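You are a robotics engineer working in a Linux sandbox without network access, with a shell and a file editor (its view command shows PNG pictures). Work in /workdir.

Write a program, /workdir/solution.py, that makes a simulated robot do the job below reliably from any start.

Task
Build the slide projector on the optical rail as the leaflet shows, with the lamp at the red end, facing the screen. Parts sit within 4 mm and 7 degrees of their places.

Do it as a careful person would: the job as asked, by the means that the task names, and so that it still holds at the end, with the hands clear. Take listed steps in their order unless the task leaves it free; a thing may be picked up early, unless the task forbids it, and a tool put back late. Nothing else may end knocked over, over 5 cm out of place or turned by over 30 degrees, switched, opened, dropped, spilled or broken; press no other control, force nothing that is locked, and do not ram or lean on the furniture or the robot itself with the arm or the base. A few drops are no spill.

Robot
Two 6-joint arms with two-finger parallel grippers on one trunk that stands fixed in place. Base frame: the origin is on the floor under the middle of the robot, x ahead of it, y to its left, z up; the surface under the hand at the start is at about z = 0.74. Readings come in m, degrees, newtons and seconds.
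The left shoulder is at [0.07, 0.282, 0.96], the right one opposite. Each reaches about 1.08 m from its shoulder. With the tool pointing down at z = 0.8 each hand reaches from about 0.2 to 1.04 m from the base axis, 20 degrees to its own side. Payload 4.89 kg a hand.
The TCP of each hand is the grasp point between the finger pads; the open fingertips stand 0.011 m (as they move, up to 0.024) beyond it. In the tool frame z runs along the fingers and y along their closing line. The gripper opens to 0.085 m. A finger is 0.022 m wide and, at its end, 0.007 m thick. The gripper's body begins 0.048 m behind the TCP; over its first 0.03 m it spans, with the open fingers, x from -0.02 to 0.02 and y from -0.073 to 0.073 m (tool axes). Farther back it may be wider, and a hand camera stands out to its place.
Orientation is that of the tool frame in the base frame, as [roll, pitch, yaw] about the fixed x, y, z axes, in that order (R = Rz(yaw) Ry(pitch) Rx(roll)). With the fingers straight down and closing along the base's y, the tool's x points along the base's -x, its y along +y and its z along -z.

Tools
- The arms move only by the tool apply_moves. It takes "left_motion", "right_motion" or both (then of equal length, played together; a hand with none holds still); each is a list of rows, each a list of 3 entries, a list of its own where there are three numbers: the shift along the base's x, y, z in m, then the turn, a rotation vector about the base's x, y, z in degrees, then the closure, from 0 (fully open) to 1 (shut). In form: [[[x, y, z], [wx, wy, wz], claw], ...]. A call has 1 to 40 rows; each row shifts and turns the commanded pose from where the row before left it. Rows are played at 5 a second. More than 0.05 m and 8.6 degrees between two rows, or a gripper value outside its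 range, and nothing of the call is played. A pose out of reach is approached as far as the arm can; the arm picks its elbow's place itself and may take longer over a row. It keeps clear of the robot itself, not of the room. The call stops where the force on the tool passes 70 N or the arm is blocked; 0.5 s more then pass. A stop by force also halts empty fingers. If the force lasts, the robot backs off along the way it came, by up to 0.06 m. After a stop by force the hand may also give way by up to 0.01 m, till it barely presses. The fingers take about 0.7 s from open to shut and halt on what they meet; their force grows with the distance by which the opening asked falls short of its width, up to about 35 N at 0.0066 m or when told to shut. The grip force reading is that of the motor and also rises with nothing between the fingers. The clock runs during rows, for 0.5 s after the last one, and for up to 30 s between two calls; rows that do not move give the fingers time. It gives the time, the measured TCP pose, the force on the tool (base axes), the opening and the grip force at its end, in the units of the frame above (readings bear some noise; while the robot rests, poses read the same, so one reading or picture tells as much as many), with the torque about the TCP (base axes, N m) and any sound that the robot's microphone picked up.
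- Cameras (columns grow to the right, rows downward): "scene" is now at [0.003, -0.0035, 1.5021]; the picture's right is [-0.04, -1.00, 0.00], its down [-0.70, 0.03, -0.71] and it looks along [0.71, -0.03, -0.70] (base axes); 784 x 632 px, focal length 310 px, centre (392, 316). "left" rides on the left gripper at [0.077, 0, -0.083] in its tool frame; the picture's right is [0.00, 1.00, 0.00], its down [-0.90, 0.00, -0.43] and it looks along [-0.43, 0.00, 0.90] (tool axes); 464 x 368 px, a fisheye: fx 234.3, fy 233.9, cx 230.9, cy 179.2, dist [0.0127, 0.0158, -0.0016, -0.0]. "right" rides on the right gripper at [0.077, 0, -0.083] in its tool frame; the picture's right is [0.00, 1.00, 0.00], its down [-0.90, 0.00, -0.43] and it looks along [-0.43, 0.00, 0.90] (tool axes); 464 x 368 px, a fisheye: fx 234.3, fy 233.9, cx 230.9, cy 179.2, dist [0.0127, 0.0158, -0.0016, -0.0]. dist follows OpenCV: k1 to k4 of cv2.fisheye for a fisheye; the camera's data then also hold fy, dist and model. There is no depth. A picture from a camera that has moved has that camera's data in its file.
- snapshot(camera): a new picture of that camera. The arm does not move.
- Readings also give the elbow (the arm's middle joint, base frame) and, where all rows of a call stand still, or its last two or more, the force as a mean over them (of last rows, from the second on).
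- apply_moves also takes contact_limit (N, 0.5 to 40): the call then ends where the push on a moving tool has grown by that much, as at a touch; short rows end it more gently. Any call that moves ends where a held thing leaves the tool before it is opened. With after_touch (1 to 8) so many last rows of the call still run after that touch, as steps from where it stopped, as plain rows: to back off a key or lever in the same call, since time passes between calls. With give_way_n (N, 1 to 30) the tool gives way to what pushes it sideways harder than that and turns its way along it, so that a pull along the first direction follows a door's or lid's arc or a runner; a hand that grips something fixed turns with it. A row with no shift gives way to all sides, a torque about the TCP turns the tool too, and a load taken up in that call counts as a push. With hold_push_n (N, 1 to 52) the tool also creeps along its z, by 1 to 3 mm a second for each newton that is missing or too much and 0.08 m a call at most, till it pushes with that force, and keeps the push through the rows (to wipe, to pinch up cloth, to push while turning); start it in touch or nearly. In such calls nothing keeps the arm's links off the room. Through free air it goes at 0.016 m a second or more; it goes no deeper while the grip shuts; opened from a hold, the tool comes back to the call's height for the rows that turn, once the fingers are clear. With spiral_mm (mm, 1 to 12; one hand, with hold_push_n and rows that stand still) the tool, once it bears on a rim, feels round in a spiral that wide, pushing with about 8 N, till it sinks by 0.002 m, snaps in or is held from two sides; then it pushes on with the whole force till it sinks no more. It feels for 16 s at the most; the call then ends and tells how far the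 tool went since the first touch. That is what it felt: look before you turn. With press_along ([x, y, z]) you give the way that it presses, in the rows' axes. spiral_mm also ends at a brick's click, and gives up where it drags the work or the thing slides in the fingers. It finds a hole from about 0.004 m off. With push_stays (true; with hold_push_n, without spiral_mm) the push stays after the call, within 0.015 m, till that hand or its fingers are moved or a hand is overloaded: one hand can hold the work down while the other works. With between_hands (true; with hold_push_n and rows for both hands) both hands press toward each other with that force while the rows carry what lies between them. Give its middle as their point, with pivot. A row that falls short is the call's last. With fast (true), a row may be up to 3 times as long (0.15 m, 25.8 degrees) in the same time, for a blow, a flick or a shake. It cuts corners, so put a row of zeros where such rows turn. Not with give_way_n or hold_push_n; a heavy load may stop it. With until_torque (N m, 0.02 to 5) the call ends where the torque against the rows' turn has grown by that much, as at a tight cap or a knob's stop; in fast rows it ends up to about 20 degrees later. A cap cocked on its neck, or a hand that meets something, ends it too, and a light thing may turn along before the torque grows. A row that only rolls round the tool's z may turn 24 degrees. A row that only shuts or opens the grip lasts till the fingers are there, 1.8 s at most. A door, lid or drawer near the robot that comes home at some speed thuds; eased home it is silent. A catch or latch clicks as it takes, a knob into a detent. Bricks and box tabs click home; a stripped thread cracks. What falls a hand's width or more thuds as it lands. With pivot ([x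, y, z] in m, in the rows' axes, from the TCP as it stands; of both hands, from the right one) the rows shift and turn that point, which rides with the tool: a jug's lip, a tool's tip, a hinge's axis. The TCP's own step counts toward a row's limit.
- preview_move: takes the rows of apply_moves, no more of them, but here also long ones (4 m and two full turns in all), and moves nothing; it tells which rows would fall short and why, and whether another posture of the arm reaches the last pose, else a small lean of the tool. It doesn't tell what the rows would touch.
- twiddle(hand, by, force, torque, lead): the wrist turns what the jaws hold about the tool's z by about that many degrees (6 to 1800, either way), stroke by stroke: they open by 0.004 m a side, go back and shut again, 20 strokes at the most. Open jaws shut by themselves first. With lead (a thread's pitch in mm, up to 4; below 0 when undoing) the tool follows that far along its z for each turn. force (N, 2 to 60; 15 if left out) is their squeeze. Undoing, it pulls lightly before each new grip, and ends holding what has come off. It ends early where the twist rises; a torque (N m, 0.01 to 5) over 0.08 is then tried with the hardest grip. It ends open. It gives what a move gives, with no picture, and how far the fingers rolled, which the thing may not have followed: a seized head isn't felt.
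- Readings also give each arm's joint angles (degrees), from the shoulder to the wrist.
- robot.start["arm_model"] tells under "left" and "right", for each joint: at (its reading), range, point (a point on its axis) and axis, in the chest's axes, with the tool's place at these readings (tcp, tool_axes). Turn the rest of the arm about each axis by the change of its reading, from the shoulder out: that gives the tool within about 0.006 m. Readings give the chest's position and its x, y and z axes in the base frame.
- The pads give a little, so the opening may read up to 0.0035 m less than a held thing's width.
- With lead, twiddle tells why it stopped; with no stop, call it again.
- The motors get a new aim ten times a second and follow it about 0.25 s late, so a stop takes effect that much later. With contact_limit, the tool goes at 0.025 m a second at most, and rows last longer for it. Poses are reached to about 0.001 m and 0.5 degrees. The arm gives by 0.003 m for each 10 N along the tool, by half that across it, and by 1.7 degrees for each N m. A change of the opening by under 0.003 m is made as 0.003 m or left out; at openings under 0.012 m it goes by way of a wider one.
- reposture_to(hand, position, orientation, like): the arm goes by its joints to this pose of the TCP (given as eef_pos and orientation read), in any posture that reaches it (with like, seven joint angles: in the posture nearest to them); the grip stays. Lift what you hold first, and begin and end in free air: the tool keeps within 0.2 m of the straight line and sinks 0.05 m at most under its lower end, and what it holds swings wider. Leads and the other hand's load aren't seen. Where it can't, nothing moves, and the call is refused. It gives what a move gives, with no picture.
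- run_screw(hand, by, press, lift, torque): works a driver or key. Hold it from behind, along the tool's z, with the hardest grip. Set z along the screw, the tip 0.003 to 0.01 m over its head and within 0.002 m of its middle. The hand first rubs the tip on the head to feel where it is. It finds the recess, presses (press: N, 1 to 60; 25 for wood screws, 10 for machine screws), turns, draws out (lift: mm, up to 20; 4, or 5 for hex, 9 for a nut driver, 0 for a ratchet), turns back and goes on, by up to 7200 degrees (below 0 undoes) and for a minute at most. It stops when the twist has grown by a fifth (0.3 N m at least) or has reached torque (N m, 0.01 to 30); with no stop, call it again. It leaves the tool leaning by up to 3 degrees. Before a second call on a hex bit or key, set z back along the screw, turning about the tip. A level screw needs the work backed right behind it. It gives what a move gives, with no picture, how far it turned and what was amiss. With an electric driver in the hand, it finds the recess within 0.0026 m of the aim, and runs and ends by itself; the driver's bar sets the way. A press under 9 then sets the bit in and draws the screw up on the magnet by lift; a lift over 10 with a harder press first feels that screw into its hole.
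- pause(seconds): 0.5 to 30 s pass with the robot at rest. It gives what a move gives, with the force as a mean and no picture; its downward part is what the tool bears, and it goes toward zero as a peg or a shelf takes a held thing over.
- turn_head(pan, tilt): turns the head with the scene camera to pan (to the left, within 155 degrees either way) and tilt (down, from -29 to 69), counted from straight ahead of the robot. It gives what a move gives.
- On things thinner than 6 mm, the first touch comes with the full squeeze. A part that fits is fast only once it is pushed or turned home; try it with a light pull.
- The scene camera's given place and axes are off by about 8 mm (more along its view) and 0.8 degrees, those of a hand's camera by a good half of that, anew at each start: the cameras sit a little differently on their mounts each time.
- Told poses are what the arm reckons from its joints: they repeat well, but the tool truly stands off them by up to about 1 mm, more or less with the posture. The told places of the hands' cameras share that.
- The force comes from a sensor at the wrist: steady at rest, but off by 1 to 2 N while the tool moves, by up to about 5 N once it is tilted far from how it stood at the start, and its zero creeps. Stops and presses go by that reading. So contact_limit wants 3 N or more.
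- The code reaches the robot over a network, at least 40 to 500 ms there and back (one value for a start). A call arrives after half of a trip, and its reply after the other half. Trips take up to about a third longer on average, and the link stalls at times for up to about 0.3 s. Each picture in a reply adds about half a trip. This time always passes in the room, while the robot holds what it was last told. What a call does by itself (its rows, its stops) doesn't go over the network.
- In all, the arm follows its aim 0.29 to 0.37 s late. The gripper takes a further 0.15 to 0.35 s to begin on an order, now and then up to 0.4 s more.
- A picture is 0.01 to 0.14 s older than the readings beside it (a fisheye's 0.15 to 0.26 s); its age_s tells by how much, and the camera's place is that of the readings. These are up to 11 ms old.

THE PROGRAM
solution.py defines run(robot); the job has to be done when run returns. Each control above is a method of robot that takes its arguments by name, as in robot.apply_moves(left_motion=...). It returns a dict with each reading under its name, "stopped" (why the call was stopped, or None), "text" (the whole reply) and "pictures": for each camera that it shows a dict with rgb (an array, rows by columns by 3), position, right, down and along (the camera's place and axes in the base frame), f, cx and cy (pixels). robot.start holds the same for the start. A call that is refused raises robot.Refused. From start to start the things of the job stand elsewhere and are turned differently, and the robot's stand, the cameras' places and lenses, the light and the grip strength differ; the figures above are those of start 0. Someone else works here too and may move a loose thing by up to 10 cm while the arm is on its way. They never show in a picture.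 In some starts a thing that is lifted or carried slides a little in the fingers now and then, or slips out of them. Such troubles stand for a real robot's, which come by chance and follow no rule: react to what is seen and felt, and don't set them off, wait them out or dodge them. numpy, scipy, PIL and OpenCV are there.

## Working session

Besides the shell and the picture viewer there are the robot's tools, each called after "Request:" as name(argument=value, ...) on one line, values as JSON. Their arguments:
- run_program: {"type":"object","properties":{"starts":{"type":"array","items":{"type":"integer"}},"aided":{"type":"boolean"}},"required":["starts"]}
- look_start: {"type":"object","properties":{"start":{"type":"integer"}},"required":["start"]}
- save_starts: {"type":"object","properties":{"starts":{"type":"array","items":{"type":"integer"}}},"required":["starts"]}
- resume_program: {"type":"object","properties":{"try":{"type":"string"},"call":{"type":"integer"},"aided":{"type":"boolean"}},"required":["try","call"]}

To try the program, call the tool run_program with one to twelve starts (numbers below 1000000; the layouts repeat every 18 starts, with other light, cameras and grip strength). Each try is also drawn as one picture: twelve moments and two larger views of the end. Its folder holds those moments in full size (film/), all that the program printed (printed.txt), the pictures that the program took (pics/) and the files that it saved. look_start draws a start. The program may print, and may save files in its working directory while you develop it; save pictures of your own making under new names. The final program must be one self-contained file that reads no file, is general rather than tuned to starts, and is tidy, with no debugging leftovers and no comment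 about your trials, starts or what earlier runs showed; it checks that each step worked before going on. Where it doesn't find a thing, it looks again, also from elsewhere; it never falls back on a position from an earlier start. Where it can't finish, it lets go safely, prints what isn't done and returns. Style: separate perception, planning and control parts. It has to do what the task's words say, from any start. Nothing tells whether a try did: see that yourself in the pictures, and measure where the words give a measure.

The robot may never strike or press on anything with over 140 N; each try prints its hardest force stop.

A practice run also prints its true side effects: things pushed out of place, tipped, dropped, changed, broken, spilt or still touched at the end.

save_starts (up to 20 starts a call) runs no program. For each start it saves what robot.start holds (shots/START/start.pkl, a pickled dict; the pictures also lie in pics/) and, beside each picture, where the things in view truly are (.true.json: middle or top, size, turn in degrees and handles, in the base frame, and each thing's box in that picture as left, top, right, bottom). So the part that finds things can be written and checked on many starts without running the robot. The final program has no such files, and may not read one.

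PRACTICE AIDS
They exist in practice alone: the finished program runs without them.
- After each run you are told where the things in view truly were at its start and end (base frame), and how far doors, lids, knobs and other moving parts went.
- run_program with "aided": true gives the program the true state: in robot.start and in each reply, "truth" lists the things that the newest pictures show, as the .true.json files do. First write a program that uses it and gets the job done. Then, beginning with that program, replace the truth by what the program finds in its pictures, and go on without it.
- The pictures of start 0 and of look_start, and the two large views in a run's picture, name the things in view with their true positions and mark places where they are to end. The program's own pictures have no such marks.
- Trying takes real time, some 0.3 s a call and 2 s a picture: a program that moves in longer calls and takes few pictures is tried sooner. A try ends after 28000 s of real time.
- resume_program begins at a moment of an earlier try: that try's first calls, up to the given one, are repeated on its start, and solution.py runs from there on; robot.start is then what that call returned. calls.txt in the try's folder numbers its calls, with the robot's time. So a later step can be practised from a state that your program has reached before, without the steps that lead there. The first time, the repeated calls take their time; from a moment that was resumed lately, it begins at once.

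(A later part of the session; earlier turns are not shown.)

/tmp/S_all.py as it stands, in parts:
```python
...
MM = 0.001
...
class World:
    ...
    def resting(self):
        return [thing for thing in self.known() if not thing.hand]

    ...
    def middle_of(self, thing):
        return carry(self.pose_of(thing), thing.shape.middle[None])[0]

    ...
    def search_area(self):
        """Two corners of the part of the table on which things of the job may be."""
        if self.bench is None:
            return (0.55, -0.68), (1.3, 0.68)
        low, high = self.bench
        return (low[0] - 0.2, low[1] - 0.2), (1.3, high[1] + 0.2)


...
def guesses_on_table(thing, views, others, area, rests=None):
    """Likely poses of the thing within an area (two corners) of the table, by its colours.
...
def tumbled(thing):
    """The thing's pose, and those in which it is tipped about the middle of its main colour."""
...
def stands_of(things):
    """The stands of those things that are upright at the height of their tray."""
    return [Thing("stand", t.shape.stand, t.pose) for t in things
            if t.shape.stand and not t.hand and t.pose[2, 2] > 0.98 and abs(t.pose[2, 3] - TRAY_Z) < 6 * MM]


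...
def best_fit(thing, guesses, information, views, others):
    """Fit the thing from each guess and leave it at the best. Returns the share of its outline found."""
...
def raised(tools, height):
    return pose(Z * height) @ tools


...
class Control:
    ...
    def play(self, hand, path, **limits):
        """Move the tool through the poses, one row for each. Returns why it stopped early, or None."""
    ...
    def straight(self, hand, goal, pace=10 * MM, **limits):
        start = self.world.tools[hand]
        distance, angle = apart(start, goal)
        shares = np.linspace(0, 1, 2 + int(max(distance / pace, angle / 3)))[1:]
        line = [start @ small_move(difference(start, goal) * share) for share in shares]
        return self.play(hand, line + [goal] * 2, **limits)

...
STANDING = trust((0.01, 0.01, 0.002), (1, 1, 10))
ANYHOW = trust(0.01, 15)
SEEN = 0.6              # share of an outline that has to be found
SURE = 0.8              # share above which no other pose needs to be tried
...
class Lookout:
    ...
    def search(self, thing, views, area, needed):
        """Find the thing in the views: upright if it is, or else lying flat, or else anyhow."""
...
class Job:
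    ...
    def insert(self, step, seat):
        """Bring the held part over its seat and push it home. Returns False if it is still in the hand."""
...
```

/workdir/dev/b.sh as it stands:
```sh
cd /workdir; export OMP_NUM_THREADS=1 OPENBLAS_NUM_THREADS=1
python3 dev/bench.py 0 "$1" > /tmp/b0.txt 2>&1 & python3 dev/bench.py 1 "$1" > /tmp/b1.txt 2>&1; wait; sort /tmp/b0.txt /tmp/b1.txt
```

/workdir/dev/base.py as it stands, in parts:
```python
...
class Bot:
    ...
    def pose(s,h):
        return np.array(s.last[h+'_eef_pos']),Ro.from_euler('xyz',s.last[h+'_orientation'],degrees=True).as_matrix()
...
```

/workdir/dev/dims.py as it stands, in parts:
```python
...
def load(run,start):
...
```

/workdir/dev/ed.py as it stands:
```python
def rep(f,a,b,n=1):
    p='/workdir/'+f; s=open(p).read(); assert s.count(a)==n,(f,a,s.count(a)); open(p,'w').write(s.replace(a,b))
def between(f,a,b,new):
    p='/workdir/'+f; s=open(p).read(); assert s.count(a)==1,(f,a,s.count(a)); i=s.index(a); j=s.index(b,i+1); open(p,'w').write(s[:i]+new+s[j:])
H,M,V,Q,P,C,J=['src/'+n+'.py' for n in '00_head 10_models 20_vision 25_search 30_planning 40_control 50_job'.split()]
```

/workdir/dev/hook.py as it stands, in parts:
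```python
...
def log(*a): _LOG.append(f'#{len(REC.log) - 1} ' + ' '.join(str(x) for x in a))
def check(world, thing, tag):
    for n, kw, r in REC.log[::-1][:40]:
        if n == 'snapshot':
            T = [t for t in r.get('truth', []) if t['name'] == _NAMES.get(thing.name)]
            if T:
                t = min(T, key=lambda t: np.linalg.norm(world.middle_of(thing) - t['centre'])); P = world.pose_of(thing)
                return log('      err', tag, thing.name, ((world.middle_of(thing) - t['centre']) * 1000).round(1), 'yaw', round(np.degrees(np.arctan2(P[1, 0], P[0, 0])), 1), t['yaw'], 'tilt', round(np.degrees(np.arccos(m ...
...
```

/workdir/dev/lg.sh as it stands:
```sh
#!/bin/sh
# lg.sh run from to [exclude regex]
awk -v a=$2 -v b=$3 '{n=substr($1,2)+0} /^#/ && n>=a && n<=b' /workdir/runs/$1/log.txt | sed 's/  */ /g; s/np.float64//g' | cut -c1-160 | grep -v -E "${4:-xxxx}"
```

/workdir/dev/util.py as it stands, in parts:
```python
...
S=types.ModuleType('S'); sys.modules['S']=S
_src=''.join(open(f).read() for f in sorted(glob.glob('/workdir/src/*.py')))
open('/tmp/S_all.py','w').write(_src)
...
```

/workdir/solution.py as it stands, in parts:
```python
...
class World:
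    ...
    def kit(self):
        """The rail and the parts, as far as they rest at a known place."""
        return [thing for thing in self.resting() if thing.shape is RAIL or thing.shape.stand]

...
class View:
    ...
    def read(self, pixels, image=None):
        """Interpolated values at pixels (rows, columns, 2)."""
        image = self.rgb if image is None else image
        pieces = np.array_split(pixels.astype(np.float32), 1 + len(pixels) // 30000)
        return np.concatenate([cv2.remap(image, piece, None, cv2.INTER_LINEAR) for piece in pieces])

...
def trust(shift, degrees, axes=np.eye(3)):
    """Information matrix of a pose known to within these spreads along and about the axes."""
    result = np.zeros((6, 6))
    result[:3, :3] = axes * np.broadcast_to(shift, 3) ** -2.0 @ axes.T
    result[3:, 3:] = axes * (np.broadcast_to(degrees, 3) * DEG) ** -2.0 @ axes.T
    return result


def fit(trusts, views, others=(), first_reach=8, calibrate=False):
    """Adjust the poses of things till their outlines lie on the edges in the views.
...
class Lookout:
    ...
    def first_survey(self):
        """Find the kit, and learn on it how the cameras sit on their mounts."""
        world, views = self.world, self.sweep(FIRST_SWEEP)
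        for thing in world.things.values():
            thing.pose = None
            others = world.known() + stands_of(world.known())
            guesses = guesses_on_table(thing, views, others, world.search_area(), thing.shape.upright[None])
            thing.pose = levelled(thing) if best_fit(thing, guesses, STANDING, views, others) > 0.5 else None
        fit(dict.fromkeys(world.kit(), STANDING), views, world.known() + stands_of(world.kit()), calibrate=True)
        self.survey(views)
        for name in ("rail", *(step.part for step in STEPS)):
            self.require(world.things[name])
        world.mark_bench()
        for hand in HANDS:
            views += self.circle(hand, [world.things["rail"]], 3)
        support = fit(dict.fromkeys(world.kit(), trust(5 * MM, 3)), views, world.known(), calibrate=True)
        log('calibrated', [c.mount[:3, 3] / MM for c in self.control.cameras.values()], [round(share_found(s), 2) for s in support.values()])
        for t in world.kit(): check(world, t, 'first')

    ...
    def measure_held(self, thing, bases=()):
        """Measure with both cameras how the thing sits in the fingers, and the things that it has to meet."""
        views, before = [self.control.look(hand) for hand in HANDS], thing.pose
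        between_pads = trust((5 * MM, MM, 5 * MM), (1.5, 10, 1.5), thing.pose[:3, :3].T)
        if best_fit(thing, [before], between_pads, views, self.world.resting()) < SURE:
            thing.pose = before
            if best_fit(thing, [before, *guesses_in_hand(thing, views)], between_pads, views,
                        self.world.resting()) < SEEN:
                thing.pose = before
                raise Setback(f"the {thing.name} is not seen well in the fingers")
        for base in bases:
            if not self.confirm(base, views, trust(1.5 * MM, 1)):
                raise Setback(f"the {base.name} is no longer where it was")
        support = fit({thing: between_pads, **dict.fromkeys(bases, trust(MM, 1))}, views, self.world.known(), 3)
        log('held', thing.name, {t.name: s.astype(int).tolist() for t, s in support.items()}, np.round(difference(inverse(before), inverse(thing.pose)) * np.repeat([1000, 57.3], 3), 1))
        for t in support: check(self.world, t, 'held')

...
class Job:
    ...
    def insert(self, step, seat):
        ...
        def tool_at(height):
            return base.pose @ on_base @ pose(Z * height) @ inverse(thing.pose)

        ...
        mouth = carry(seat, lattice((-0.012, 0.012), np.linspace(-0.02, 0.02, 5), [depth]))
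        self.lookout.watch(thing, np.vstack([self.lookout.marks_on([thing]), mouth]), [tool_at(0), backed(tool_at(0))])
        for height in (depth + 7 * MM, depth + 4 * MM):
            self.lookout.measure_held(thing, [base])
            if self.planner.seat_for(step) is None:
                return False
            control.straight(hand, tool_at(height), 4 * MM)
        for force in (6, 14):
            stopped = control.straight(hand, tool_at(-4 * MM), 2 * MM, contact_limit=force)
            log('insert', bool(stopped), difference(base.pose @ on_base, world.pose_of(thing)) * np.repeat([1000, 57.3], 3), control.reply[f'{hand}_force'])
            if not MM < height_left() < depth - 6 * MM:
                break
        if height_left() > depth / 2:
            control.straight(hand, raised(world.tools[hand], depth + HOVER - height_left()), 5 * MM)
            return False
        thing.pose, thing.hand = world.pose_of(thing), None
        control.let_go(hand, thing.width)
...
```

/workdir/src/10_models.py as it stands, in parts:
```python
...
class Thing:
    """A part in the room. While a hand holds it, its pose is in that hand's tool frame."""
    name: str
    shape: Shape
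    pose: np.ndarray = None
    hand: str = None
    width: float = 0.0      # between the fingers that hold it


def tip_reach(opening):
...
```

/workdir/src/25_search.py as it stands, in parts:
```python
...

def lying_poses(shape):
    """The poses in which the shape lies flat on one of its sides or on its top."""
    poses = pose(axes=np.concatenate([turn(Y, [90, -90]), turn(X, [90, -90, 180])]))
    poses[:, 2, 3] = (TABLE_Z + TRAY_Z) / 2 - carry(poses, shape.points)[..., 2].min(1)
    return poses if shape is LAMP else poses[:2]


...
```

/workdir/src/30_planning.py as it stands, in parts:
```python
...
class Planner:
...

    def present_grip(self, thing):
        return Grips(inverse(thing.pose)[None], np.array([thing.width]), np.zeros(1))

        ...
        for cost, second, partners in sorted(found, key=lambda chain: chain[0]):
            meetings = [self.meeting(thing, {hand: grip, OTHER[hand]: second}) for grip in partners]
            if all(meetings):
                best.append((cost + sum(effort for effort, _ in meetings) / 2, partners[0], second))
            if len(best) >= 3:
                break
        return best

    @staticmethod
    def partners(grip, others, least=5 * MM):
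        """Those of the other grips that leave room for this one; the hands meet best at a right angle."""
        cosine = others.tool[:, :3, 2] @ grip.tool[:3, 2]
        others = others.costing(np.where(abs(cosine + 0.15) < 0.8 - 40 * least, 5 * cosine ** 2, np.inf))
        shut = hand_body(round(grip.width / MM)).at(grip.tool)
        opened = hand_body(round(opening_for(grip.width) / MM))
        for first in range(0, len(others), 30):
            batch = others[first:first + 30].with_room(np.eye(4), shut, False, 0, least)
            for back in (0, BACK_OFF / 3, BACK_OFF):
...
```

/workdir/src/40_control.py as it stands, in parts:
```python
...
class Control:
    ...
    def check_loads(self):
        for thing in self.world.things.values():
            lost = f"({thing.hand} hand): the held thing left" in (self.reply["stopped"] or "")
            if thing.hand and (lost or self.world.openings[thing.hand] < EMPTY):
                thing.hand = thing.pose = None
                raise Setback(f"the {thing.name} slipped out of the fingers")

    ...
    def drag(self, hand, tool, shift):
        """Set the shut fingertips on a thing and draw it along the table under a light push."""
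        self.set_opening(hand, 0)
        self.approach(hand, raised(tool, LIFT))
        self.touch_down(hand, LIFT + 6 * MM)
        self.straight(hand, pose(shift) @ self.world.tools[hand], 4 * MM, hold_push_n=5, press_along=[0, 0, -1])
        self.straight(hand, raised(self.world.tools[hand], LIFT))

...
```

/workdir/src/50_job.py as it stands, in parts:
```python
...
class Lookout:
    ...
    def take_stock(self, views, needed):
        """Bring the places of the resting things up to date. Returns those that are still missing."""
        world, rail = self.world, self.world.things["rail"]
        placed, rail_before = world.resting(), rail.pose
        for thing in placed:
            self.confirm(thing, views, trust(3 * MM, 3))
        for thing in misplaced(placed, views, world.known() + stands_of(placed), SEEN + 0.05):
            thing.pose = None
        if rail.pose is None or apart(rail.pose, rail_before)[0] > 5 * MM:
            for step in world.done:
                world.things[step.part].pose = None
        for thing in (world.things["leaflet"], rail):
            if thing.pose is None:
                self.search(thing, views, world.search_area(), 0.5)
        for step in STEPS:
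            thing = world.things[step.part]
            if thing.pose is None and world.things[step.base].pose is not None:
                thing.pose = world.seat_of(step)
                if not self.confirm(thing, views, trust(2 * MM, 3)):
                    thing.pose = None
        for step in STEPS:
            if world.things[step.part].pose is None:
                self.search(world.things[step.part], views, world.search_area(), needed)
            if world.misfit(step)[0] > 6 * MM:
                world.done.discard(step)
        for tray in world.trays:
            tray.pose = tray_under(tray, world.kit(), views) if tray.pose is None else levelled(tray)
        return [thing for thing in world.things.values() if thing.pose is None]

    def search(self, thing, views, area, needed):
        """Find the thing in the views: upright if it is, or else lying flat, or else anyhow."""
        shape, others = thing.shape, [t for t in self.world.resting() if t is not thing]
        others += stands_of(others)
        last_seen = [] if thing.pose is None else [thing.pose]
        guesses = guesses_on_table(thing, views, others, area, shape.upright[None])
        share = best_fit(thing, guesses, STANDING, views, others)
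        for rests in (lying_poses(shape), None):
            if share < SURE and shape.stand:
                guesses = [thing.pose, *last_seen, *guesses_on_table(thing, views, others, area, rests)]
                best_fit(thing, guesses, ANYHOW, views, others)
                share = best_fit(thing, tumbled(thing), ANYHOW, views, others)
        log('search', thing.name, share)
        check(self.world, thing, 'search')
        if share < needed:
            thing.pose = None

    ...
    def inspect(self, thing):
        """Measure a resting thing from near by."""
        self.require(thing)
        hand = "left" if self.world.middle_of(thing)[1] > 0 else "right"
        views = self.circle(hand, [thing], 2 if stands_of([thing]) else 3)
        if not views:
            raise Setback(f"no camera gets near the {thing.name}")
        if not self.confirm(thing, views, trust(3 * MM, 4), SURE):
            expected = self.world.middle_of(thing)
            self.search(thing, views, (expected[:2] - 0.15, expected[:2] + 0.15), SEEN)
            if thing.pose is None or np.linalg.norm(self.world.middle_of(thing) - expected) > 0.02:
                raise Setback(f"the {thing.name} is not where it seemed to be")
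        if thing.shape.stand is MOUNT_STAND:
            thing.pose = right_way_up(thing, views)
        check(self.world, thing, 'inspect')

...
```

```bash
cd /workdir; sh dev/lg.sh 017_start139 216 240 "confirm (arrow|lens|tray|leaf|screen|second|colour)"; echo; sh dev/lg.sh 017_start139 312 400 "confirm (arrow|lens|tray|leaf|first|second|colour|rail|lamp)"; echo; sh dev/lg.sh 017_start135 317 470 "confirm (arrow|lens|tray|leaf|first|second|screen|rail|lamp)"; python3 - <<'E'
import pickle,numpy as np
np.set_printoptions(precision=3,suppress=True)
ST=pickle.load(open('/workdir/runs/017_start135/states.pkl','rb'))
for k in (381,419,457): print(k,ST[k]['things']['colour filter'][0][:3].T.ravel())
E
```

```text
#218 grasp right 0.06 0.06 [-0.3, 0.2, 0.2] 43.3
#218 INJECT first holder [0.7051, 0.1854, 0.8546] 0.06
#219 apply_moves stopped: []
#222 apply_moves stopped: ["stopped in row 6 (right hand): the force on the tool changed by as much as was asked; the commanded pose now lies on the row's line,
#222 SETBACK the right arm stopped on its way: stopped in row 6 (right hand): the force on the tool changed by as much as was asked; the commanded pose now lies
#234 confirm rail [870. 867.] 0.99 [1.8 0.9]
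#234 confirm lamp [401. 370.] 0.9 [2.8 0.8]
#234 ===== first holder
#237 held first holder {'first holder': [[114, 112], [158, 151]]} [ -6.6 -0.3 -31.6 1. 4.4 -0.2]
#237 err held first holder [-0.1 0.5 0.3] yaw -0.3 -180.0 tilt 5.5 6

#335 confirm screen [1136. 320.] 0.28 [5.9 4.8]
#335 search screen 0.7486631016042781
#335 err search screen [ 355.8 -406.5 -64.1] yaw 169.3 -144.0 tilt 86.7 26
#353 confirm screen [1962. 463.] 0.23 [7.8 6.1]
#353 search screen 0.7678207739307535
#353 err search screen [ 398.8 -408. -83.8] yaw 164.7 -144.0 tilt 86.4 26
#353 ===== screen
#359 confirm screen [510. 210.] 0.4 [5.7 3.6]
#359 search screen 0.5215686274509804
#359 err search screen [ 402.8 -406.7 -76.5] yaw 141.3 -144.0 tilt 85.1 26
#359 SETBACK the screen is not where it seemed to be
#382 confirm screen [1142. 342.] 0.3 [7.5 6.5]
#382 search screen 0.6622998544395924
#382 err search screen [ 403.2 -407.3 -79.8] yaw 175.3 -144.0 tilt 90.1 26
#400 confirm screen [2013. 496.] 0.25 [8. 7.2]
#400 search screen 0.9025893958076449
#400 err search screen [ 0. 0.4 -0.8] yaw 35.3 -144.0 tilt 26.3 26
#400 ===== screen

#340 confirm colour filter [426. 202.] 0.46 [7.2 2. ]
#340 search colour filter 0.9474474474474475
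#340 err search colour filter [-0.6 -0.2 -3.2] yaw -134.5 46.0 tilt 89.9 90
#340 ===== colour filter
#346 confirm colour filter [264. 252.] 0.92 [3. 0.9]
#346 err inspect colour filter [ 0.1 -0.2 -0.3] yaw -134.3 46.0 tilt 90.0 90
#346 INJECT shift ['colour filter'] [ 0.0382 -0.0138 0. ]
#347 drag ('right', array([ 0.7399, -0.1983, -0.6428]), array([-0.1222, -0.0445, 0. ]))
#350 SETBACK the colour filter is no longer where it was
#374 confirm colour filter [647. 634.] 0.96 [37.5 6.8]
#374 ===== colour filter
#380 confirm colour filter [264. 258.] 0.94 [4.4 1.1]
#380 err inspect colour filter [ 0.2 -0.2 -0.6] yaw -134.3 46.0 tilt 90.1 90
#381 drag ('right', array([ 0.7399, -0.1983, -0.6428]), array([-0.0752, -0.0274, 0. ]))
#386 apply_moves stopped: ["stopped in row 24 (right hand): the force on the tool changed by as much as was asked; the commanded pose now lies on the row's line
#387 apply_moves stopped: ['the right forearm leant on something, up to 80 N', 'hardest press of base, trunk or arm so far: 79 N', 'stops so far: 1', 'stopped i
#388 SETBACK the colour filter lay where no grip leads it to its seat
#412 confirm colour filter [643. 255.] 0.39 [14.6 16.8]
#412 confirm colour filter [412. 190.] 0.45 [6.5 2.3]
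#412 search colour filter 0.9740082079343365
#412 err search colour filter [-1.8 -0.4 -1.4] yaw -28.1 128.0 tilt 88.9 90
#412 search arrow slide 0.8580441640378549
#412 err search arrow slide [-1.5 -0.6 -0.7] yaw 91.2 -89.0 tilt 1.9 3
#412 search lens 0.9300911854103343
#412 err search lens [-0.3 0.5 -0.4] yaw -89.5 -89.0 tilt 0.2 0
#412 ===== colour filter
#418 confirm colour filter [264. 250.] 0.91 [1.7 1.1]
#418 err inspect colour filter [-0.1 -0.2 -1. ] yaw -41.0 128.0 tilt 89.6 90
#419 drag ('right', array([ 0.5 , 0. , -0.866]), array([-0.08, 0. , 0. ]))
#424 apply_moves stopped: ['hardest press of base, trunk or arm so far: 79 N', 'stops so far: 1', "stopped in row 22 (right hand): the force on the tool changed
#426 SETBACK the colour filter lay where no grip leads it to its seat
#450 confirm colour filter [717. 0.] 0.0 [0. 0.]
#450 confirm colour filter [434. 206.] 0.46 [7.3 1.9]
#450 search colour filter 0.9869109947643979
#450 err search colour filter [-1.6 -0.5 -1.1] yaw 145.1 114.0 tilt 88.8 90
#450 ===== colour filter
#456 confirm colour filter [264. 259.] 0.95 [1.9 1.5]
#456 err inspect colour filter [-0.4 -0.6 -0.2] yaw -98.9 114.0 tilt 90.1 90
#456 grip right 0.062 [-0.9848 -0.1736 0. ] [0.0189 0.005 0.031 ] 3.500815070595309
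#459 confirm colour filter [88. 85.] 0.87 [0.4 0.3]
#462 apply_moves stopped: ['hardest press of base, trunk or arm so far: 79 N', 'stops so far: 1', "stopped in row 7 (right hand): the force on the tool changed 
#462 touched -0.005350623540639976 [-1.3, -0.4, 0.9]
#464 grasp right 0.062 0.0621 [-1.2, -0.8, 2.7] 36.6
#465 grip left 0.05 [ 0.1736 0. -0.9848] [-0.0017 0. 0.0638] 1.2831079514073562
#469 held colour filter {'colour filter': [[80, 78], [79, 69]]} [ 0.4 -0.3 0.3 0.1 -0.2 0.3]
#469 err held colour filter [ 0.5 -0.9 0.4] yaw -144.1 -144.0 tilt 37.3 37
381 [-0.698 -0.716  0.013 -0.01  -0.008 -1.     0.716 -0.698 -0.001  1.058
 -0.241  0.764]
419 [ 0.005 -0.005 -1.     0.914  0.406  0.003  0.406 -0.914  0.006  1.059
 -0.236  0.741]
457 [-0.    -0.002  1.    -0.915 -0.403 -0.001  0.403 -0.915 -0.002  0.979
 -0.236  0.742]
```

```bash
cd /workdir; cat > /tmp/e.py <<'E'
import sys; sys.path.insert(0,'dev')
from ed import *
rep(C,'''        self.straight(hand, pose(shift) @ self.world.tools[hand], 4 * MM, hold_push_n=5, press_along=[0, 0, -1])
''','''        pressing = raised(self.world.tools[hand], -2 * MM)
        self.play(hand, pose(np.outer(np.linspace(0, 1, 30), shift)) @ pressing, contact_limit=20)
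        log('dragged', self.reply[f'{hand}_force'], self.reply['stopped'])
''')
rep(C,'''                thing.hand = thing.pose = None
''','''                thing.lost_at = self.world.middle_of(thing)
                thing.hand = thing.pose = None
''')
rep(M,'''    width: float = 0.0      # between the fingers that hold it
''','''    width: float = 0.0              # between the fingers that hold it
    lost_at: np.ndarray = None      # where it last slipped out of them
''')
rep(Q,'''def lying_poses(shape):''','''def area_round(place):
    return place[:2] - 0.15, place[:2] + 0.15


def lying_poses(shape):''')
between(J,'    def search(self','    @staticmethod\n    def require','''    def search(self, thing, views, areas, needed):
        """Find the thing in the views, in one area after the other: upright, or else lying flat, or else anyhow."""
        shape, others = thing.shape, [t for t in self.world.resting() if t is not thing]
        others += stands_of(others)
        upright, share = shape.upright[None], 0
        for area, rests in itertools.product(areas, [upright, lying_poses(shape), None] if shape.stand else [upright]):
            guesses = [] if thing.pose is None else [thing.pose]
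            guesses += list(guesses_on_table(thing, views, others, area, rests))
            share = best_fit(thing, guesses, STANDING if rests is upright else ANYHOW, views, others)
            if rests is not upright:
                share = best_fit(thing, tumbled(thing), ANYHOW, views, others)
            if share >= SURE:
                break
        log('search', thing.name, share)
        check(self.world, thing, 'search')
        if share < needed:
            thing.pose = None

''')
rep(J,'self.search(thing, views, world.search_area(), 0.5)','self.search(thing, views, [world.search_area()], 0.5)')
rep(J,'''            if world.things[step.part].pose is None:
                self.search(world.things[step.part], views, world.search_area(), needed)
''','''            thing = world.things[step.part]
            if thing.pose is None:
                near = [] if thing.lost_at is None else [area_round(thing.lost_at)]
                self.search(thing, views, [*near, world.search_area()], needed)
''')
rep(J,'self.search(thing, views, (expected[:2] - 0.15, expected[:2] + 0.15), SEEN)','self.search(thing, views, [area_round(expected)], SEEN)')
E
python3 /tmp/e.py; ls /tmp/bench | wc -l; timeout 570 sh dev/b.sh '01[34]*' > /tmp/b.txt; grep -E "BAD|2nd|Error|line" /tmp/b.txt;  wc -l /tmp/b.txt
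```

```text
84
013_start11_0052 12s 2nd lamp 0.52 ('BAD', {'lamp': -1})
64 /tmp/b.txt
```

```bash
cd /workdir; cat > dev/final.py <<'E'
import glob,re,ast
parts=[open(f).read().strip('\n') for f in sorted(glob.glob('/workdir/src/*.py'))]
s='\n\n\n'.join(parts)+'\n'
s=''.join(l for l in s.splitlines(True) if not re.match(r'\s*(for t in [^:]*: )?(log|check)\(',l))
for a,b in (('        support = fit(dict.fromkeys(world.kit(), trust(5 * MM, 3))','        fit(dict.fromkeys(world.kit(), trust(5 * MM, 3))'),
            ('        support = fit({thing: between_pads','        fit({thing: between_pads'),
            ('stopped = control.straight(hand, tool_at(-4','control.straight(hand, tool_at(-4')):
    assert s.count(a)==1,a; s=s.replace(a,b)
open('/workdir/solution.py','w').write(s)
tree=ast.parse(s)
for i,l in enumerate(s.split('\n')):
    if len(l)>120 or l!=l.rstrip(): print('long/trailing',i+1,len(l))
for f in ast.walk(tree):
    if isinstance(f,ast.FunctionDef):
        N=[n for n in ast.walk(f) if isinstance(n,ast.Name)]
        un=({n.id for n in N if isinstance(n.ctx,ast.Store)}|{a.arg for a in f.args.args})-{n.id for n in N if isinstance(n.ctx,ast.Load)}-{'_'}
        if un: print('unused',f.name,un)
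words=re.findall(r'\w+',s)
for n in ast.walk(tree):
    for name in ([n.name] if isinstance(n,(ast.FunctionDef,ast.ClassDef,ast.alias)) else [n.id] if isinstance(n,ast.Name) else [n.attr] if isinstance(n,ast.Attribute) and isinstance(n.ctx,ast.Store) else []):
        if words.count(name)==1 and name not in dir(__builtins__) and name!='numpy': print('once',name)
print(len(s.split('\n')),'lines', 'log(' in s, 'truth' in s)
E
python3 dev/final.py; python3 -m pyflakes solution.py 2>&1 | head -3
```

```text
unused present_grip {'self'}
once __len__
1960 lines False False
python3.13: No module named pyflakes
```

```bash
cd /workdir; cat > /tmp/e.py <<'E'
import sys; sys.path.insert(0,'dev')
from ed import *
rep(P,'''    def present_grip(self, thing):''','''    @staticmethod
    def present_grip(thing):''')
E
python3 /tmp/e.py; python3 dev/final.py
```

```text
once __len__
1961 lines False False
```

Request:
run_program(starts=[1008,1009,1010,1011,1012,1013,1014,1015,1016,1020])

```text
start 1008: the program ran to its end; ended at 823 s after 277 calls; force stops 0; side effects: none; picture: runs/018_start1008/film.png
truly, at the start (base frame, m): optical rail middle [0.855, 0.003, 0.766], turned -8.0 degrees; projector lamp middle [0.973, 0.327, 0.771], turned -141.0 degrees; slot holder middle [0.763, 0.266, 0.793], turned -90.0 degrees; slot holder middle [0.894, 0.366, 0.793], turned -90.0 degrees; projection screen middle [0.764, 0.366, 0.807], turned -90.0 degrees; colour filter middle [0.769, -0.302, 0.776], turned -94.0 degrees; arrow slide middle [0.765, -0.367, 0.776], turned -94.0 degrees; mounted lens middle [0.774, -0.238, 0.776], turned -94.0 degrees; optics mount tray middle [0.809, -0.305, 0.751], turned -94.0 degrees; optics post tray middle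 [0.834, 0.316, 0.753], turned -90.0 degrees
truly, at the end (base frame, m): optical rail middle [0.855, 0.003, 0.766], turned -8.0 degrees; projector lamp middle [0.733, 0.02, 0.815], turned -8.0 degrees; slot holder middle [0.9, -0.003, 0.812], turned 172.0 degrees; slot holder middle [0.82, 0.008, 0.812], turned 172.0 degrees; projection screen middle [0.989, -0.016, 0.826], turned 172.0 degrees; colour filter middle [0.753, 0.017, 0.851], turned -8.0 degrees; arrow slide middle [0.82, 0.008, 0.851], turned -8.0 degrees; mounted lens middle [0.9, -0.003, 0.851], turned -7.0 degrees; empty can middle [0.41, -0.71, 0.957], turned 180.0 degrees; empty can middle [0.495, -0.71, 0.957], turned 180.0 degrees; white player clock key middle [0.495, 0.71, 0.786], slid to -0.0 (shut 0.0, open 0.003)
truly, parts that move: white player clock key slides from 0 (shut) to 3 (open) mm: -0 at the start, -0 to -0 on the way, -0 at the end; black player clock key slides from 0 (shut) to 3 (open) mm: -0 at the start, -0 to -0 on the way, -0 at the end; clock reset key slides from 0 (shut) to 3 (open) mm: -0 at the start, -0 to -0 on the way, -0 at the end
The projector is built.

start 1009: the program ran to its end; ended at 893 s after 318 calls; force stops 0; side effects: none; picture: runs/018_start1009/film.png
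truly, at the start (base frame, m): optical rail middle [0.86, 0.02, 0.766], turned 25.0 degrees; projector lamp middle [0.948, 0.333, 0.771], turned 170.0 degrees; slot holder middle [0.748, 0.34, 0.793], turned -96.0 degrees; slot holder middle [0.888, 0.425, 0.793], turned -96.0 degrees; projection screen middle [0.759, 0.44, 0.807], turned -96.0 degrees; colour filter middle [0.795, -0.259, 0.776], turned -93.0 degrees; arrow slide middle [0.792, -0.324, 0.776], turned -93.0 degrees; mounted lens middle [0.799, -0.194, 0.776], turned -93.0 degrees; optics post tray middle [0.823, 0.382, 0.753], turned -96.0 degrees; optics mount tray middle [0.835, -0.261, 0.751], turned -93.0 degrees
truly, at the end (base frame, m): optical rail middle [0.86, 0.02, 0.766], turned 25.0 degrees; projector lamp middle [0.748, -0.032, 0.815], turned 25.0 degrees; slot holder middle [0.901, 0.038, 0.812], turned -155.0 degrees; slot holder middle [0.828, 0.005, 0.812], turned -155.0 degrees; projection screen middle [0.982, 0.077, 0.826], turned -155.0 degrees; colour filter middle [0.766, -0.024, 0.851], turned 25.0 degrees; arrow slide middle [0.828, 0.006, 0.851], turned 25.0 degrees; mounted lens middle [0.901, 0.038, 0.851], turned -155.0 degrees; empty can middle [0.41, -0.66, 0.957], turned 180.0 degrees; empty can middle [0.495, -0.66, 0.957], turned 180.0 degrees
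truly, parts that move: sandwich press switch turns from -7 (shut) to 7 (open) degrees: -7 at the start, -7 to -7 on the way, -7 at the end; black player clock key slides from 0 (shut) to 3 (open) mm: -0 at the start, -0 to -0 on the way, -0 at the end; clock reset key slides from 0 (shut) to 3 (open) mm: -0 at the start, -0 to -0 on the way, -0 at the end; white player clock key slides from 0 (shut) to 3 (open) mm: -0 at the start, -0 to -0 on the way, -0 at the end
Setback: the colour filter slipped out of the fingers
The projector is built.

start 1010: the program ran to its end; ended at 958 s after 345 calls; force stops 0; side effects: none; picture: runs/018_start1010/film.png
truly, at the start (base frame, m): optical rail middle [0.92, 0.112, 0.766], turned 169.0 degrees; projector lamp middle [0.934, 0.323, 0.796], turned -88.0 degrees; slot holder middle [0.804, 0.319, 0.793], turned -88.0 degrees; slot holder middle [0.93, 0.425, 0.793], turned -88.0 degrees; projection screen middle [0.8, 0.419, 0.807], turned -88.0 degrees; colour filter middle [0.839, -0.244, 0.776], turned -91.0 degrees; arrow slide middle [0.838, -0.309, 0.776], turned -91.0 degrees; mounted lens middle [0.84, -0.179, 0.776], turned -91.0 degrees; optics mount tray middle [0.879, -0.245, 0.751], turned -91.0 degrees; empty can middle [0.545, -0.61, 0.957], turned 180.0 degrees; empty can middle [0.46, -0.61, 0.957], turned 180.0 degrees
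truly, at the end (base frame, m): optical rail middle [0.92, 0.112, 0.766], turned 169.0 degrees; projector lamp middle [1.041, 0.089, 0.815], turned 169.0 degrees; slot holder middle [0.876, 0.12, 0.812], turned 169.0 degrees; slot holder middle [0.955, 0.105, 0.812], turned 169.0 degrees; projection screen middle [0.787, 0.137, 0.826], turned 169.0 degrees; colour filter middle [1.022, 0.093, 0.851], turned 169.0 degrees; arrow slide middle [0.955, 0.105, 0.851], turned 169.0 degrees; mounted lens middle [0.876, 0.12, 0.851], turned 169.0 degrees; empty can middle [0.46, -0.61, 0.957], turned 180.0 degrees; empty can middle [0.545, -0.61, 0.957], turned 180.0 degrees
truly, parts that move: sandwich press switch turns from -7 (shut) to 7 (open) degrees: -7 at the start, -7 to -7 on the way, -7 at the end; black player clock key slides from 0 (shut) to 3 (open) mm: -0 at the start, -0 to -0 on the way, -0 at the end; clock reset key slides from 0 (shut) to 3 (open) mm: -0 at the start, -0 to -0 on the way, -0 at the end
The projector is built.

start 1011: the program ran to its end; ended at 786 s after 269 calls; force stops 0; side effects: none; picture: runs/018_start1011/film.png
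truly, at the start (base frame, m): optical rail middle [0.894, -0.043, 0.766], turned -53.0 degrees; projector lamp middle [0.943, 0.217, 0.796], turned -89.0 degrees; slot holder middle [0.813, 0.218, 0.793], turned -89.0 degrees; slot holder middle [0.942, 0.319, 0.793], turned -89.0 degrees; projection screen middle [0.812, 0.318, 0.807], turned -89.0 degrees; colour filter middle [0.848, -0.344, 0.776], turned -91.0 degrees; arrow slide middle [0.848, -0.409, 0.776], turned -91.0 degrees; mounted lens middle [0.849, -0.279, 0.776], turned -91.0 degrees; optics post tray middle [0.882, 0.269, 0.753], turned -89.0 degrees; black player clock key middle [0.655, 0.71, 0.786], slid to -0.0 (shut 0.0, open 0.003); optics mount tray middle [0.888, -0.344, 0.751], turned -91.0 degrees; clock reset key middle [0.6, 0.71, 0.783], slid to -0.0 (shut 0.0, open 0.003); white player clock key middle [0.545, 0.71, 0.786], slid to -0.0 (shut 0.0, open 0.003); chess clock middle [0.6, 0.71, 0.752], turned 180.0 degrees
truly, at the end (base frame, m): optical rail middle [0.894, -0.043, 0.766], turned -53.0 degrees; projector lamp middle [0.82, 0.056, 0.815], turned -53.0 degrees; slot holder middle [0.921, -0.079, 0.812], turned 127.0 degrees; slot holder middle [0.873, -0.015, 0.812], turned 127.0 degrees; projection screen middle [0.975, -0.151, 0.826], turned -53.0 degrees; colour filter middle [0.831, 0.04, 0.851], turned -53.0 degrees; arrow slide middle [0.873, -0.015, 0.851], turned -53.0 degrees; mounted lens middle [0.921, -0.079, 0.851], turned -53.0 degrees; empty can middle [0.46, -0.71, 0.957], turned 180.0 degrees; empty can middle [0.545, -0.71, 0.957], turned 180.0 degrees; white player clock key middle [0.545, 0.71, 0.786], slid to -0.0 (shut 0.0, open 0.003)
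truly, parts that move: black player clock key slides from 0 (shut) to 3 (open) mm: -0 at the start, -0 to -0 on the way, -0 at the end; clock reset key slides from 0 (shut) to 3 (open) mm: -0 at the start, -0 to -0 on the way, -0 at the end; white player clock key slides from 0 (shut) to 3 (open) mm: -0 at the start, -0 to -0 on the way, -0 at the end
The projector is built.

start 1012: the program ran to its end; ended at 731 s after 262 calls; force stops 0; side effects: none; picture: runs/018_start1012/film.png
truly, at the start (base frame, m): optical rail middle [0.834, 0.125, 0.766], turned -159.0 degrees; projector lamp middle [0.879, 0.368, 0.796], turned -92.0 degrees; slot holder middle [0.749, 0.374, 0.793], turned -92.0 degrees; slot holder middle [0.882, 0.47, 0.793], turned -92.0 degrees; projection screen middle [0.752, 0.474, 0.807], turned -92.0 degrees; colour filter middle [0.777, -0.304, 0.776], turned -85.0 degrees; arrow slide middle [0.783, -0.369, 0.776], turned -85.0 degrees; mounted lens middle [0.772, -0.24, 0.776], turned -85.0 degrees; optics mount tray middle [0.817, -0.301, 0.751], turned -85.0 degrees; optics post tray middle [0.821, 0.422, 0.753], turned -92.0 degrees
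truly, at the end (base frame, m): optical rail middle [0.834, 0.125, 0.766], turned -159.0 degrees; projector lamp middle [0.949, 0.17, 0.815], turned -158.0 degrees; slot holder middle [0.867, 0.138, 0.812], turned -159.0 degrees; slot holder middle [0.792, 0.108, 0.812], turned -159.0 degrees; projection screen middle [0.708, 0.075, 0.826], turned -158.0 degrees; colour filter middle [0.931, 0.162, 0.851], turned 22.0 degrees; arrow slide middle [0.867, 0.137, 0.851], turned 21.0 degrees; mounted lens middle [0.792, 0.108, 0.851], turned -159.0 degrees; empty can middle [0.41, -0.61, 0.957], turned 180.0 degrees; empty can middle [0.495, -0.61, 0.957], turned 180.0 degrees
truly, parts that move: sandwich press switch turns from -7 (shut) to 7 (open) degrees: -7 at the start, -7 to -7 on the way, -7 at the end; black player clock key slides from 0 (shut) to 3 (open) mm: -0 at the start, -0 to -0 on the way, -0 at the end; clock reset key slides from 0 (shut) to 3 (open) mm: -0 at the start, -0 to -0 on the way, -0 at the end; white player clock key slides from 0 (shut) to 3 (open) mm: -0 at the start, -0 to -0 on the way, -0 at the end
The projector is built.

start 1013: the program ran to its end; ended at 765 s after 258 calls; force stops 0; side effects: none; picture: runs/018_start1013/film.png
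truly, at the start (base frame, m): optical rail middle [0.789, -0.046, 0.766], turned -170.0 degrees; projector lamp middle [0.848, 0.262, 0.796], turned -88.0 degrees; slot holder middle [0.718, 0.26, 0.793], turned -88.0 degrees; slot holder middle [0.846, 0.364, 0.793], turned -88.0 degrees; projection screen middle [0.716, 0.36, 0.807], turned -88.0 degrees; colour filter middle [0.748, -0.276, 0.776], turned -93.0 degrees; arrow slide middle [0.745, -0.341, 0.776], turned -93.0 degrees; mounted lens middle [0.751, -0.211, 0.776], turned -93.0 degrees; optics post tray middle [0.787, 0.312, 0.753], turned -88.0 degrees; optics mount tray middle [0.788, -0.278, 0.751], turned -93.0 degrees
truly, at the end (base frame, m): optical rail middle [0.789, -0.046, 0.766], turned -170.0 degrees; projector lamp middle [0.91, -0.025, 0.815], turned -170.0 degrees; slot holder middle [0.823, -0.04, 0.812], turned 10.0 degrees; slot holder middle [0.744, -0.054, 0.812], turned -170.0 degrees; projection screen middle [0.656, -0.069, 0.826], turned -170.0 degrees; colour filter middle [0.89, -0.028, 0.851], turned 10.0 degrees; arrow slide middle [0.823, -0.04, 0.851], turned 10.0 degrees; mounted lens middle [0.744, -0.054, 0.851], turned 10.0 degrees; empty can middle [0.445, -0.66, 0.957], turned 180.0 degrees; empty can middle [0.36, -0.66, 0.957], turned 180.0 degrees
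truly, parts that move: sandwich press switch turns from -7 (shut) to 7 (open) degrees: -7 at the start, -7 to -7 on the way, -7 at the end; black player clock key slides from 0 (shut) to 3 (open) mm: -0 at the start, -0 to -0 on the way, -0 at the end
The projector is built.

start 1014: the program ran to its end; ended at 768 s after 291 calls; force stops 0; side effects: none; picture: runs/018_start1014/film.png
truly, at the start (base frame, m): optical rail middle [0.788, -0.021, 0.766], turned -14.0 degrees; projector lamp middle [0.846, 0.2, 0.796], turned -91.0 degrees; slot holder middle [0.716, 0.204, 0.793], turned -91.0 degrees; slot holder middle [0.848, 0.302, 0.793], turned -91.0 degrees; projection screen middle [0.718, 0.304, 0.807], turned -91.0 degrees; colour filter middle [0.731, -0.469, 0.776], turned -83.0 degrees; arrow slide middle [0.739, -0.533, 0.776], turned -83.0 degrees; mounted lens middle [0.722, -0.404, 0.776], turned -83.0 degrees; optics post tray middle [0.787, 0.253, 0.753], turned -91.0 degrees
truly, at the end (base frame, m): optical rail middle [0.788, -0.021, 0.766], turned -14.0 degrees; projector lamp middle [0.669, 0.009, 0.815], turned -14.0 degrees; slot holder middle [0.754, -0.013, 0.812], turned -14.0 degrees; slot holder middle [0.832, -0.032, 0.812], turned 166.0 degrees; projection screen middle [0.919, -0.055, 0.826], turned 165.0 degrees; colour filter middle [0.688, 0.004, 0.851], turned -15.0 degrees; arrow slide middle [0.755, -0.013, 0.851], turned -14.0 degrees; mounted lens middle [0.832, -0.033, 0.851], turned -14.0 degrees; empty can middle [0.445, -0.76, 0.957], turned 180.0 degrees; empty can middle [0.36, -0.76, 0.957], turned 180.0 degrees; white player clock key middle [0.445, 0.66, 0.786], slid to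 -0.0 (shut 0.0, open 0.003); clock reset key middle [0.5, 0.66, 0.783], slid to -0.0 (shut 0.0, open 0.003); black player clock key middle [0.555, 0.66, 0.786], slid to -0.0 (shut 0.0, open 0.003); chess clock middle [0.5, 0.66, 0.752], turned 180.0 degrees
truly, parts that move: white player clock key slides from 0 (shut) to 3 (open) mm: -0 at the start, -0 to -0 on the way, -0 at the end; clock reset key slides from 0 (shut) to 3 (open) mm: -0 at the start, -0 to -0 on the way, -0 at the end; black player clock key slides from 0 (shut) to 3 (open) mm: -0 at the start, -0 to -0 on the way, -0 at the end; sandwich press switch turns from -7 (shut) to 7 (open) degrees: -7 at the start, -7 to -7 on the way, -7 at the end
Setback: the lamp slipped out of the fingers
The projector is built.

start 1015: the program ran to its end; ended at 827 s after 306 calls; force stops 0; side effects: none; picture: runs/018_start1015/film.png
truly, at the start (base frame, m): optical rail middle [0.9, -0.051, 0.766], turned -46.0 degrees; projector lamp middle [0.93, 0.255, 0.796], turned -93.0 degrees; slot holder middle [0.8, 0.265, 0.793], turned -93.0 degrees; slot holder middle [0.935, 0.357, 0.793], turned -93.0 degrees; projection screen middle [0.806, 0.365, 0.807], turned -93.0 degrees; colour filter middle [0.843, -0.359, 0.776], turned -90.0 degrees; arrow slide middle [0.843, -0.424, 0.776], turned -90.0 degrees; mounted lens middle [0.844, -0.294, 0.776], turned -90.0 degrees; empty can middle [0.46, -0.71, 0.957], turned 180.0 degrees; empty can middle [0.545, -0.71, 0.957], turned 180.0 degrees; optics post tray middle [0.873, 0.311, 0.753], turned -93.0 degrees; black player clock key middle [0.655, 0.71, 0.786], slid to -0.0 (shut 0.0, open 0.003); clock reset key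 middle [0.6, 0.71, 0.783], slid to -0.0 (shut 0.0, open 0.003)
truly, at the end (base frame, m): optical rail middle [0.9, -0.051, 0.766], turned -46.0 degrees; projector lamp middle [0.814, 0.038, 0.815], turned -47.0 degrees; slot holder middle [0.931, -0.083, 0.812], turned 134.0 degrees; slot holder middle [0.876, -0.025, 0.812], turned 134.0 degrees; projection screen middle [0.993, -0.148, 0.826], turned -46.0 degrees; colour filter middle [0.828, 0.024, 0.851], turned -47.0 degrees; arrow slide middle [0.875, -0.026, 0.851], turned -46.0 degrees; mounted lens middle [0.931, -0.082, 0.851], turned -47.0 degrees; empty can middle [0.46, -0.71, 0.957], turned 180.0 degrees; empty can middle [0.545, -0.71, 0.957], turned 180.0 degrees; white player clock key middle [0.545, 0.71, 0.786], slid to -0.0 (shut 0.0, open 0.003)
truly, parts that move: black player clock key slides from 0 (shut) to 3 (open) mm: -0 at the start, -0 to -0 on the way, -0 at the end; clock reset key slides from 0 (shut) to 3 (open) mm: -0 at the start, -0 to -0 on the way, -0 at the end; white player clock key slides from 0 (shut) to 3 (open) mm: -0 at the start, -0 to -0 on the way, -0 at the end; sandwich press switch turns from -7 (shut) to 7 (open) degrees: -7 at the start, -7 to -7 on the way, -7 at the end
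Setback: the colour filter slipped out of the fingers
The projector is built.

start 1016: the program ran to its end; ended at 907 s after 275 calls; force stops 0; side effects: none; picture: runs/018_start1016/film.png
truly, at the start (base frame, m): optical rail middle [0.846, -0.057, 0.766], turned -45.0 degrees; projector lamp middle [0.998, 0.186, 0.774], turned 131.0 degrees; slot holder middle [0.806, 0.21, 0.793], turned -90.0 degrees; slot holder middle [0.936, 0.309, 0.793], turned -90.0 degrees; projection screen middle [0.806, 0.31, 0.807], turned -90.0 degrees; colour filter middle [0.837, -0.386, 0.776], turned -91.0 degrees; arrow slide middle [0.836, -0.451, 0.776], turned -91.0 degrees; mounted lens middle [0.837, -0.321, 0.776], turned -91.0 degrees; optics mount tray middle [0.877, -0.386, 0.751], turned -91.0 degrees; optics post tray middle [0.876, 0.26, 0.753], turned -90.0 degrees
truly, at the end (base frame, m): optical rail middle [0.846, -0.057, 0.766], turned -45.0 degrees; projector lamp middle [0.759, 0.03, 0.815], turned -45.0 degrees; slot holder middle [0.877, -0.089, 0.812], turned 134.0 degrees; slot holder middle [0.821, -0.032, 0.812], turned 135.0 degrees; projection screen middle [0.94, -0.153, 0.826], turned 135.0 degrees; colour filter middle [0.773, 0.016, 0.851], turned -45.0 degrees; arrow slide middle [0.821, -0.032, 0.851], turned -45.0 degrees; mounted lens middle [0.877, -0.088, 0.851], turned -46.0 degrees; empty can middle [0.46, -0.76, 0.957], turned 180.0 degrees; empty can middle [0.545, -0.76, 0.957], turned 180.0 degrees; white player clock key middle [0.545, 0.66, 0.786], slid to -0.0 (shut 0.0, open 0.003); clock reset key middle [0.6, 0.66, 0.783], slid to -0.0 (shut 0.0, open 0.003)
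truly, parts that move: white player clock key slides from 0 (shut) to 3 (open) mm: -0 at the start, -0 to -0 on the way, -0 at the end; clock reset key slides from 0 (shut) to 3 (open) mm: -0 at the start, -0 to -0 on the way, -0 at the end; black player clock key slides from 0 (shut) to 3 (open) mm: -0 at the start, -0 to -0 on the way, -0 at the end
The projector is built.

start 1020: the program ran to its end; ended at 800 s after 283 calls; force stops 0; side effects: none; picture: runs/018_start1020/film.png
truly, at the start (base frame, m): optical rail middle [0.904, 0.097, 0.766], turned 141.0 degrees; projector lamp middle [1.031, 0.408, 0.771], turned -175.0 degrees; slot holder middle [0.822, 0.382, 0.793], turned -89.0 degrees; slot holder middle [0.949, 0.484, 0.793], turned -89.0 degrees; projection screen middle [0.819, 0.481, 0.807], turned -89.0 degrees; colour filter middle [0.845, -0.183, 0.776], turned -93.0 degrees; arrow slide middle [0.841, -0.247, 0.776], turned -93.0 degrees; mounted lens middle [0.848, -0.118, 0.776], turned -93.0 degrees; optics mount tray middle [0.885, -0.185, 0.751], turned -93.0 degrees
truly, at the end (base frame, m): optical rail middle [0.904, 0.097, 0.766], turned 141.0 degrees; projector lamp middle [1.0, 0.02, 0.815], turned 141.0 degrees; slot holder middle [0.869, 0.126, 0.812], turned 140.0 degrees; slot holder middle [0.931, 0.075, 0.812], turned 141.0 degrees; projection screen middle [0.799, 0.182, 0.826], turned -39.0 degrees; colour filter middle [0.984, 0.032, 0.851], turned -39.0 degrees; arrow slide middle [0.931, 0.075, 0.851], turned -39.0 degrees; mounted lens middle [0.87, 0.126, 0.851], turned -40.0 degrees; empty can middle [0.46, -0.56, 0.957], turned 180.0 degrees; empty can middle [0.545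, -0.56, 0.957], turned 180.0 degrees
truly, parts that move: sandwich press switch turns from -7 (shut) to 7 (open) degrees: -7 at the start, -7 to -7 on the way, -7 at the end; black player clock key slides from 0 (shut) to 3 (open) mm: -0 at the start, -0 to -0 on the way, -0 at the end; clock reset key slides from 0 (shut) to 3 (open) mm: -0 at the start, -0 to -0 on the way, -0 at the end
The projector is built.
```

```bash
cd /workdir && ls && wc -l solution.py && ls runs | tail -15 && ls runs/018_start1014 2>/dev/null
```

```text
dev
pics
runs
shots
solution.py
src
start0
v
1960 solution.py
017_start134
017_start135
017_start138
017_start139
017_start143
018_start1008
018_start1009
018_start1010
018_start1011
018_start1012
018_start1013
018_start1014
018_start1015
018_start1016
018_start1020
calls.txt
film
film.png
pics
printed.txt
solution.py
```

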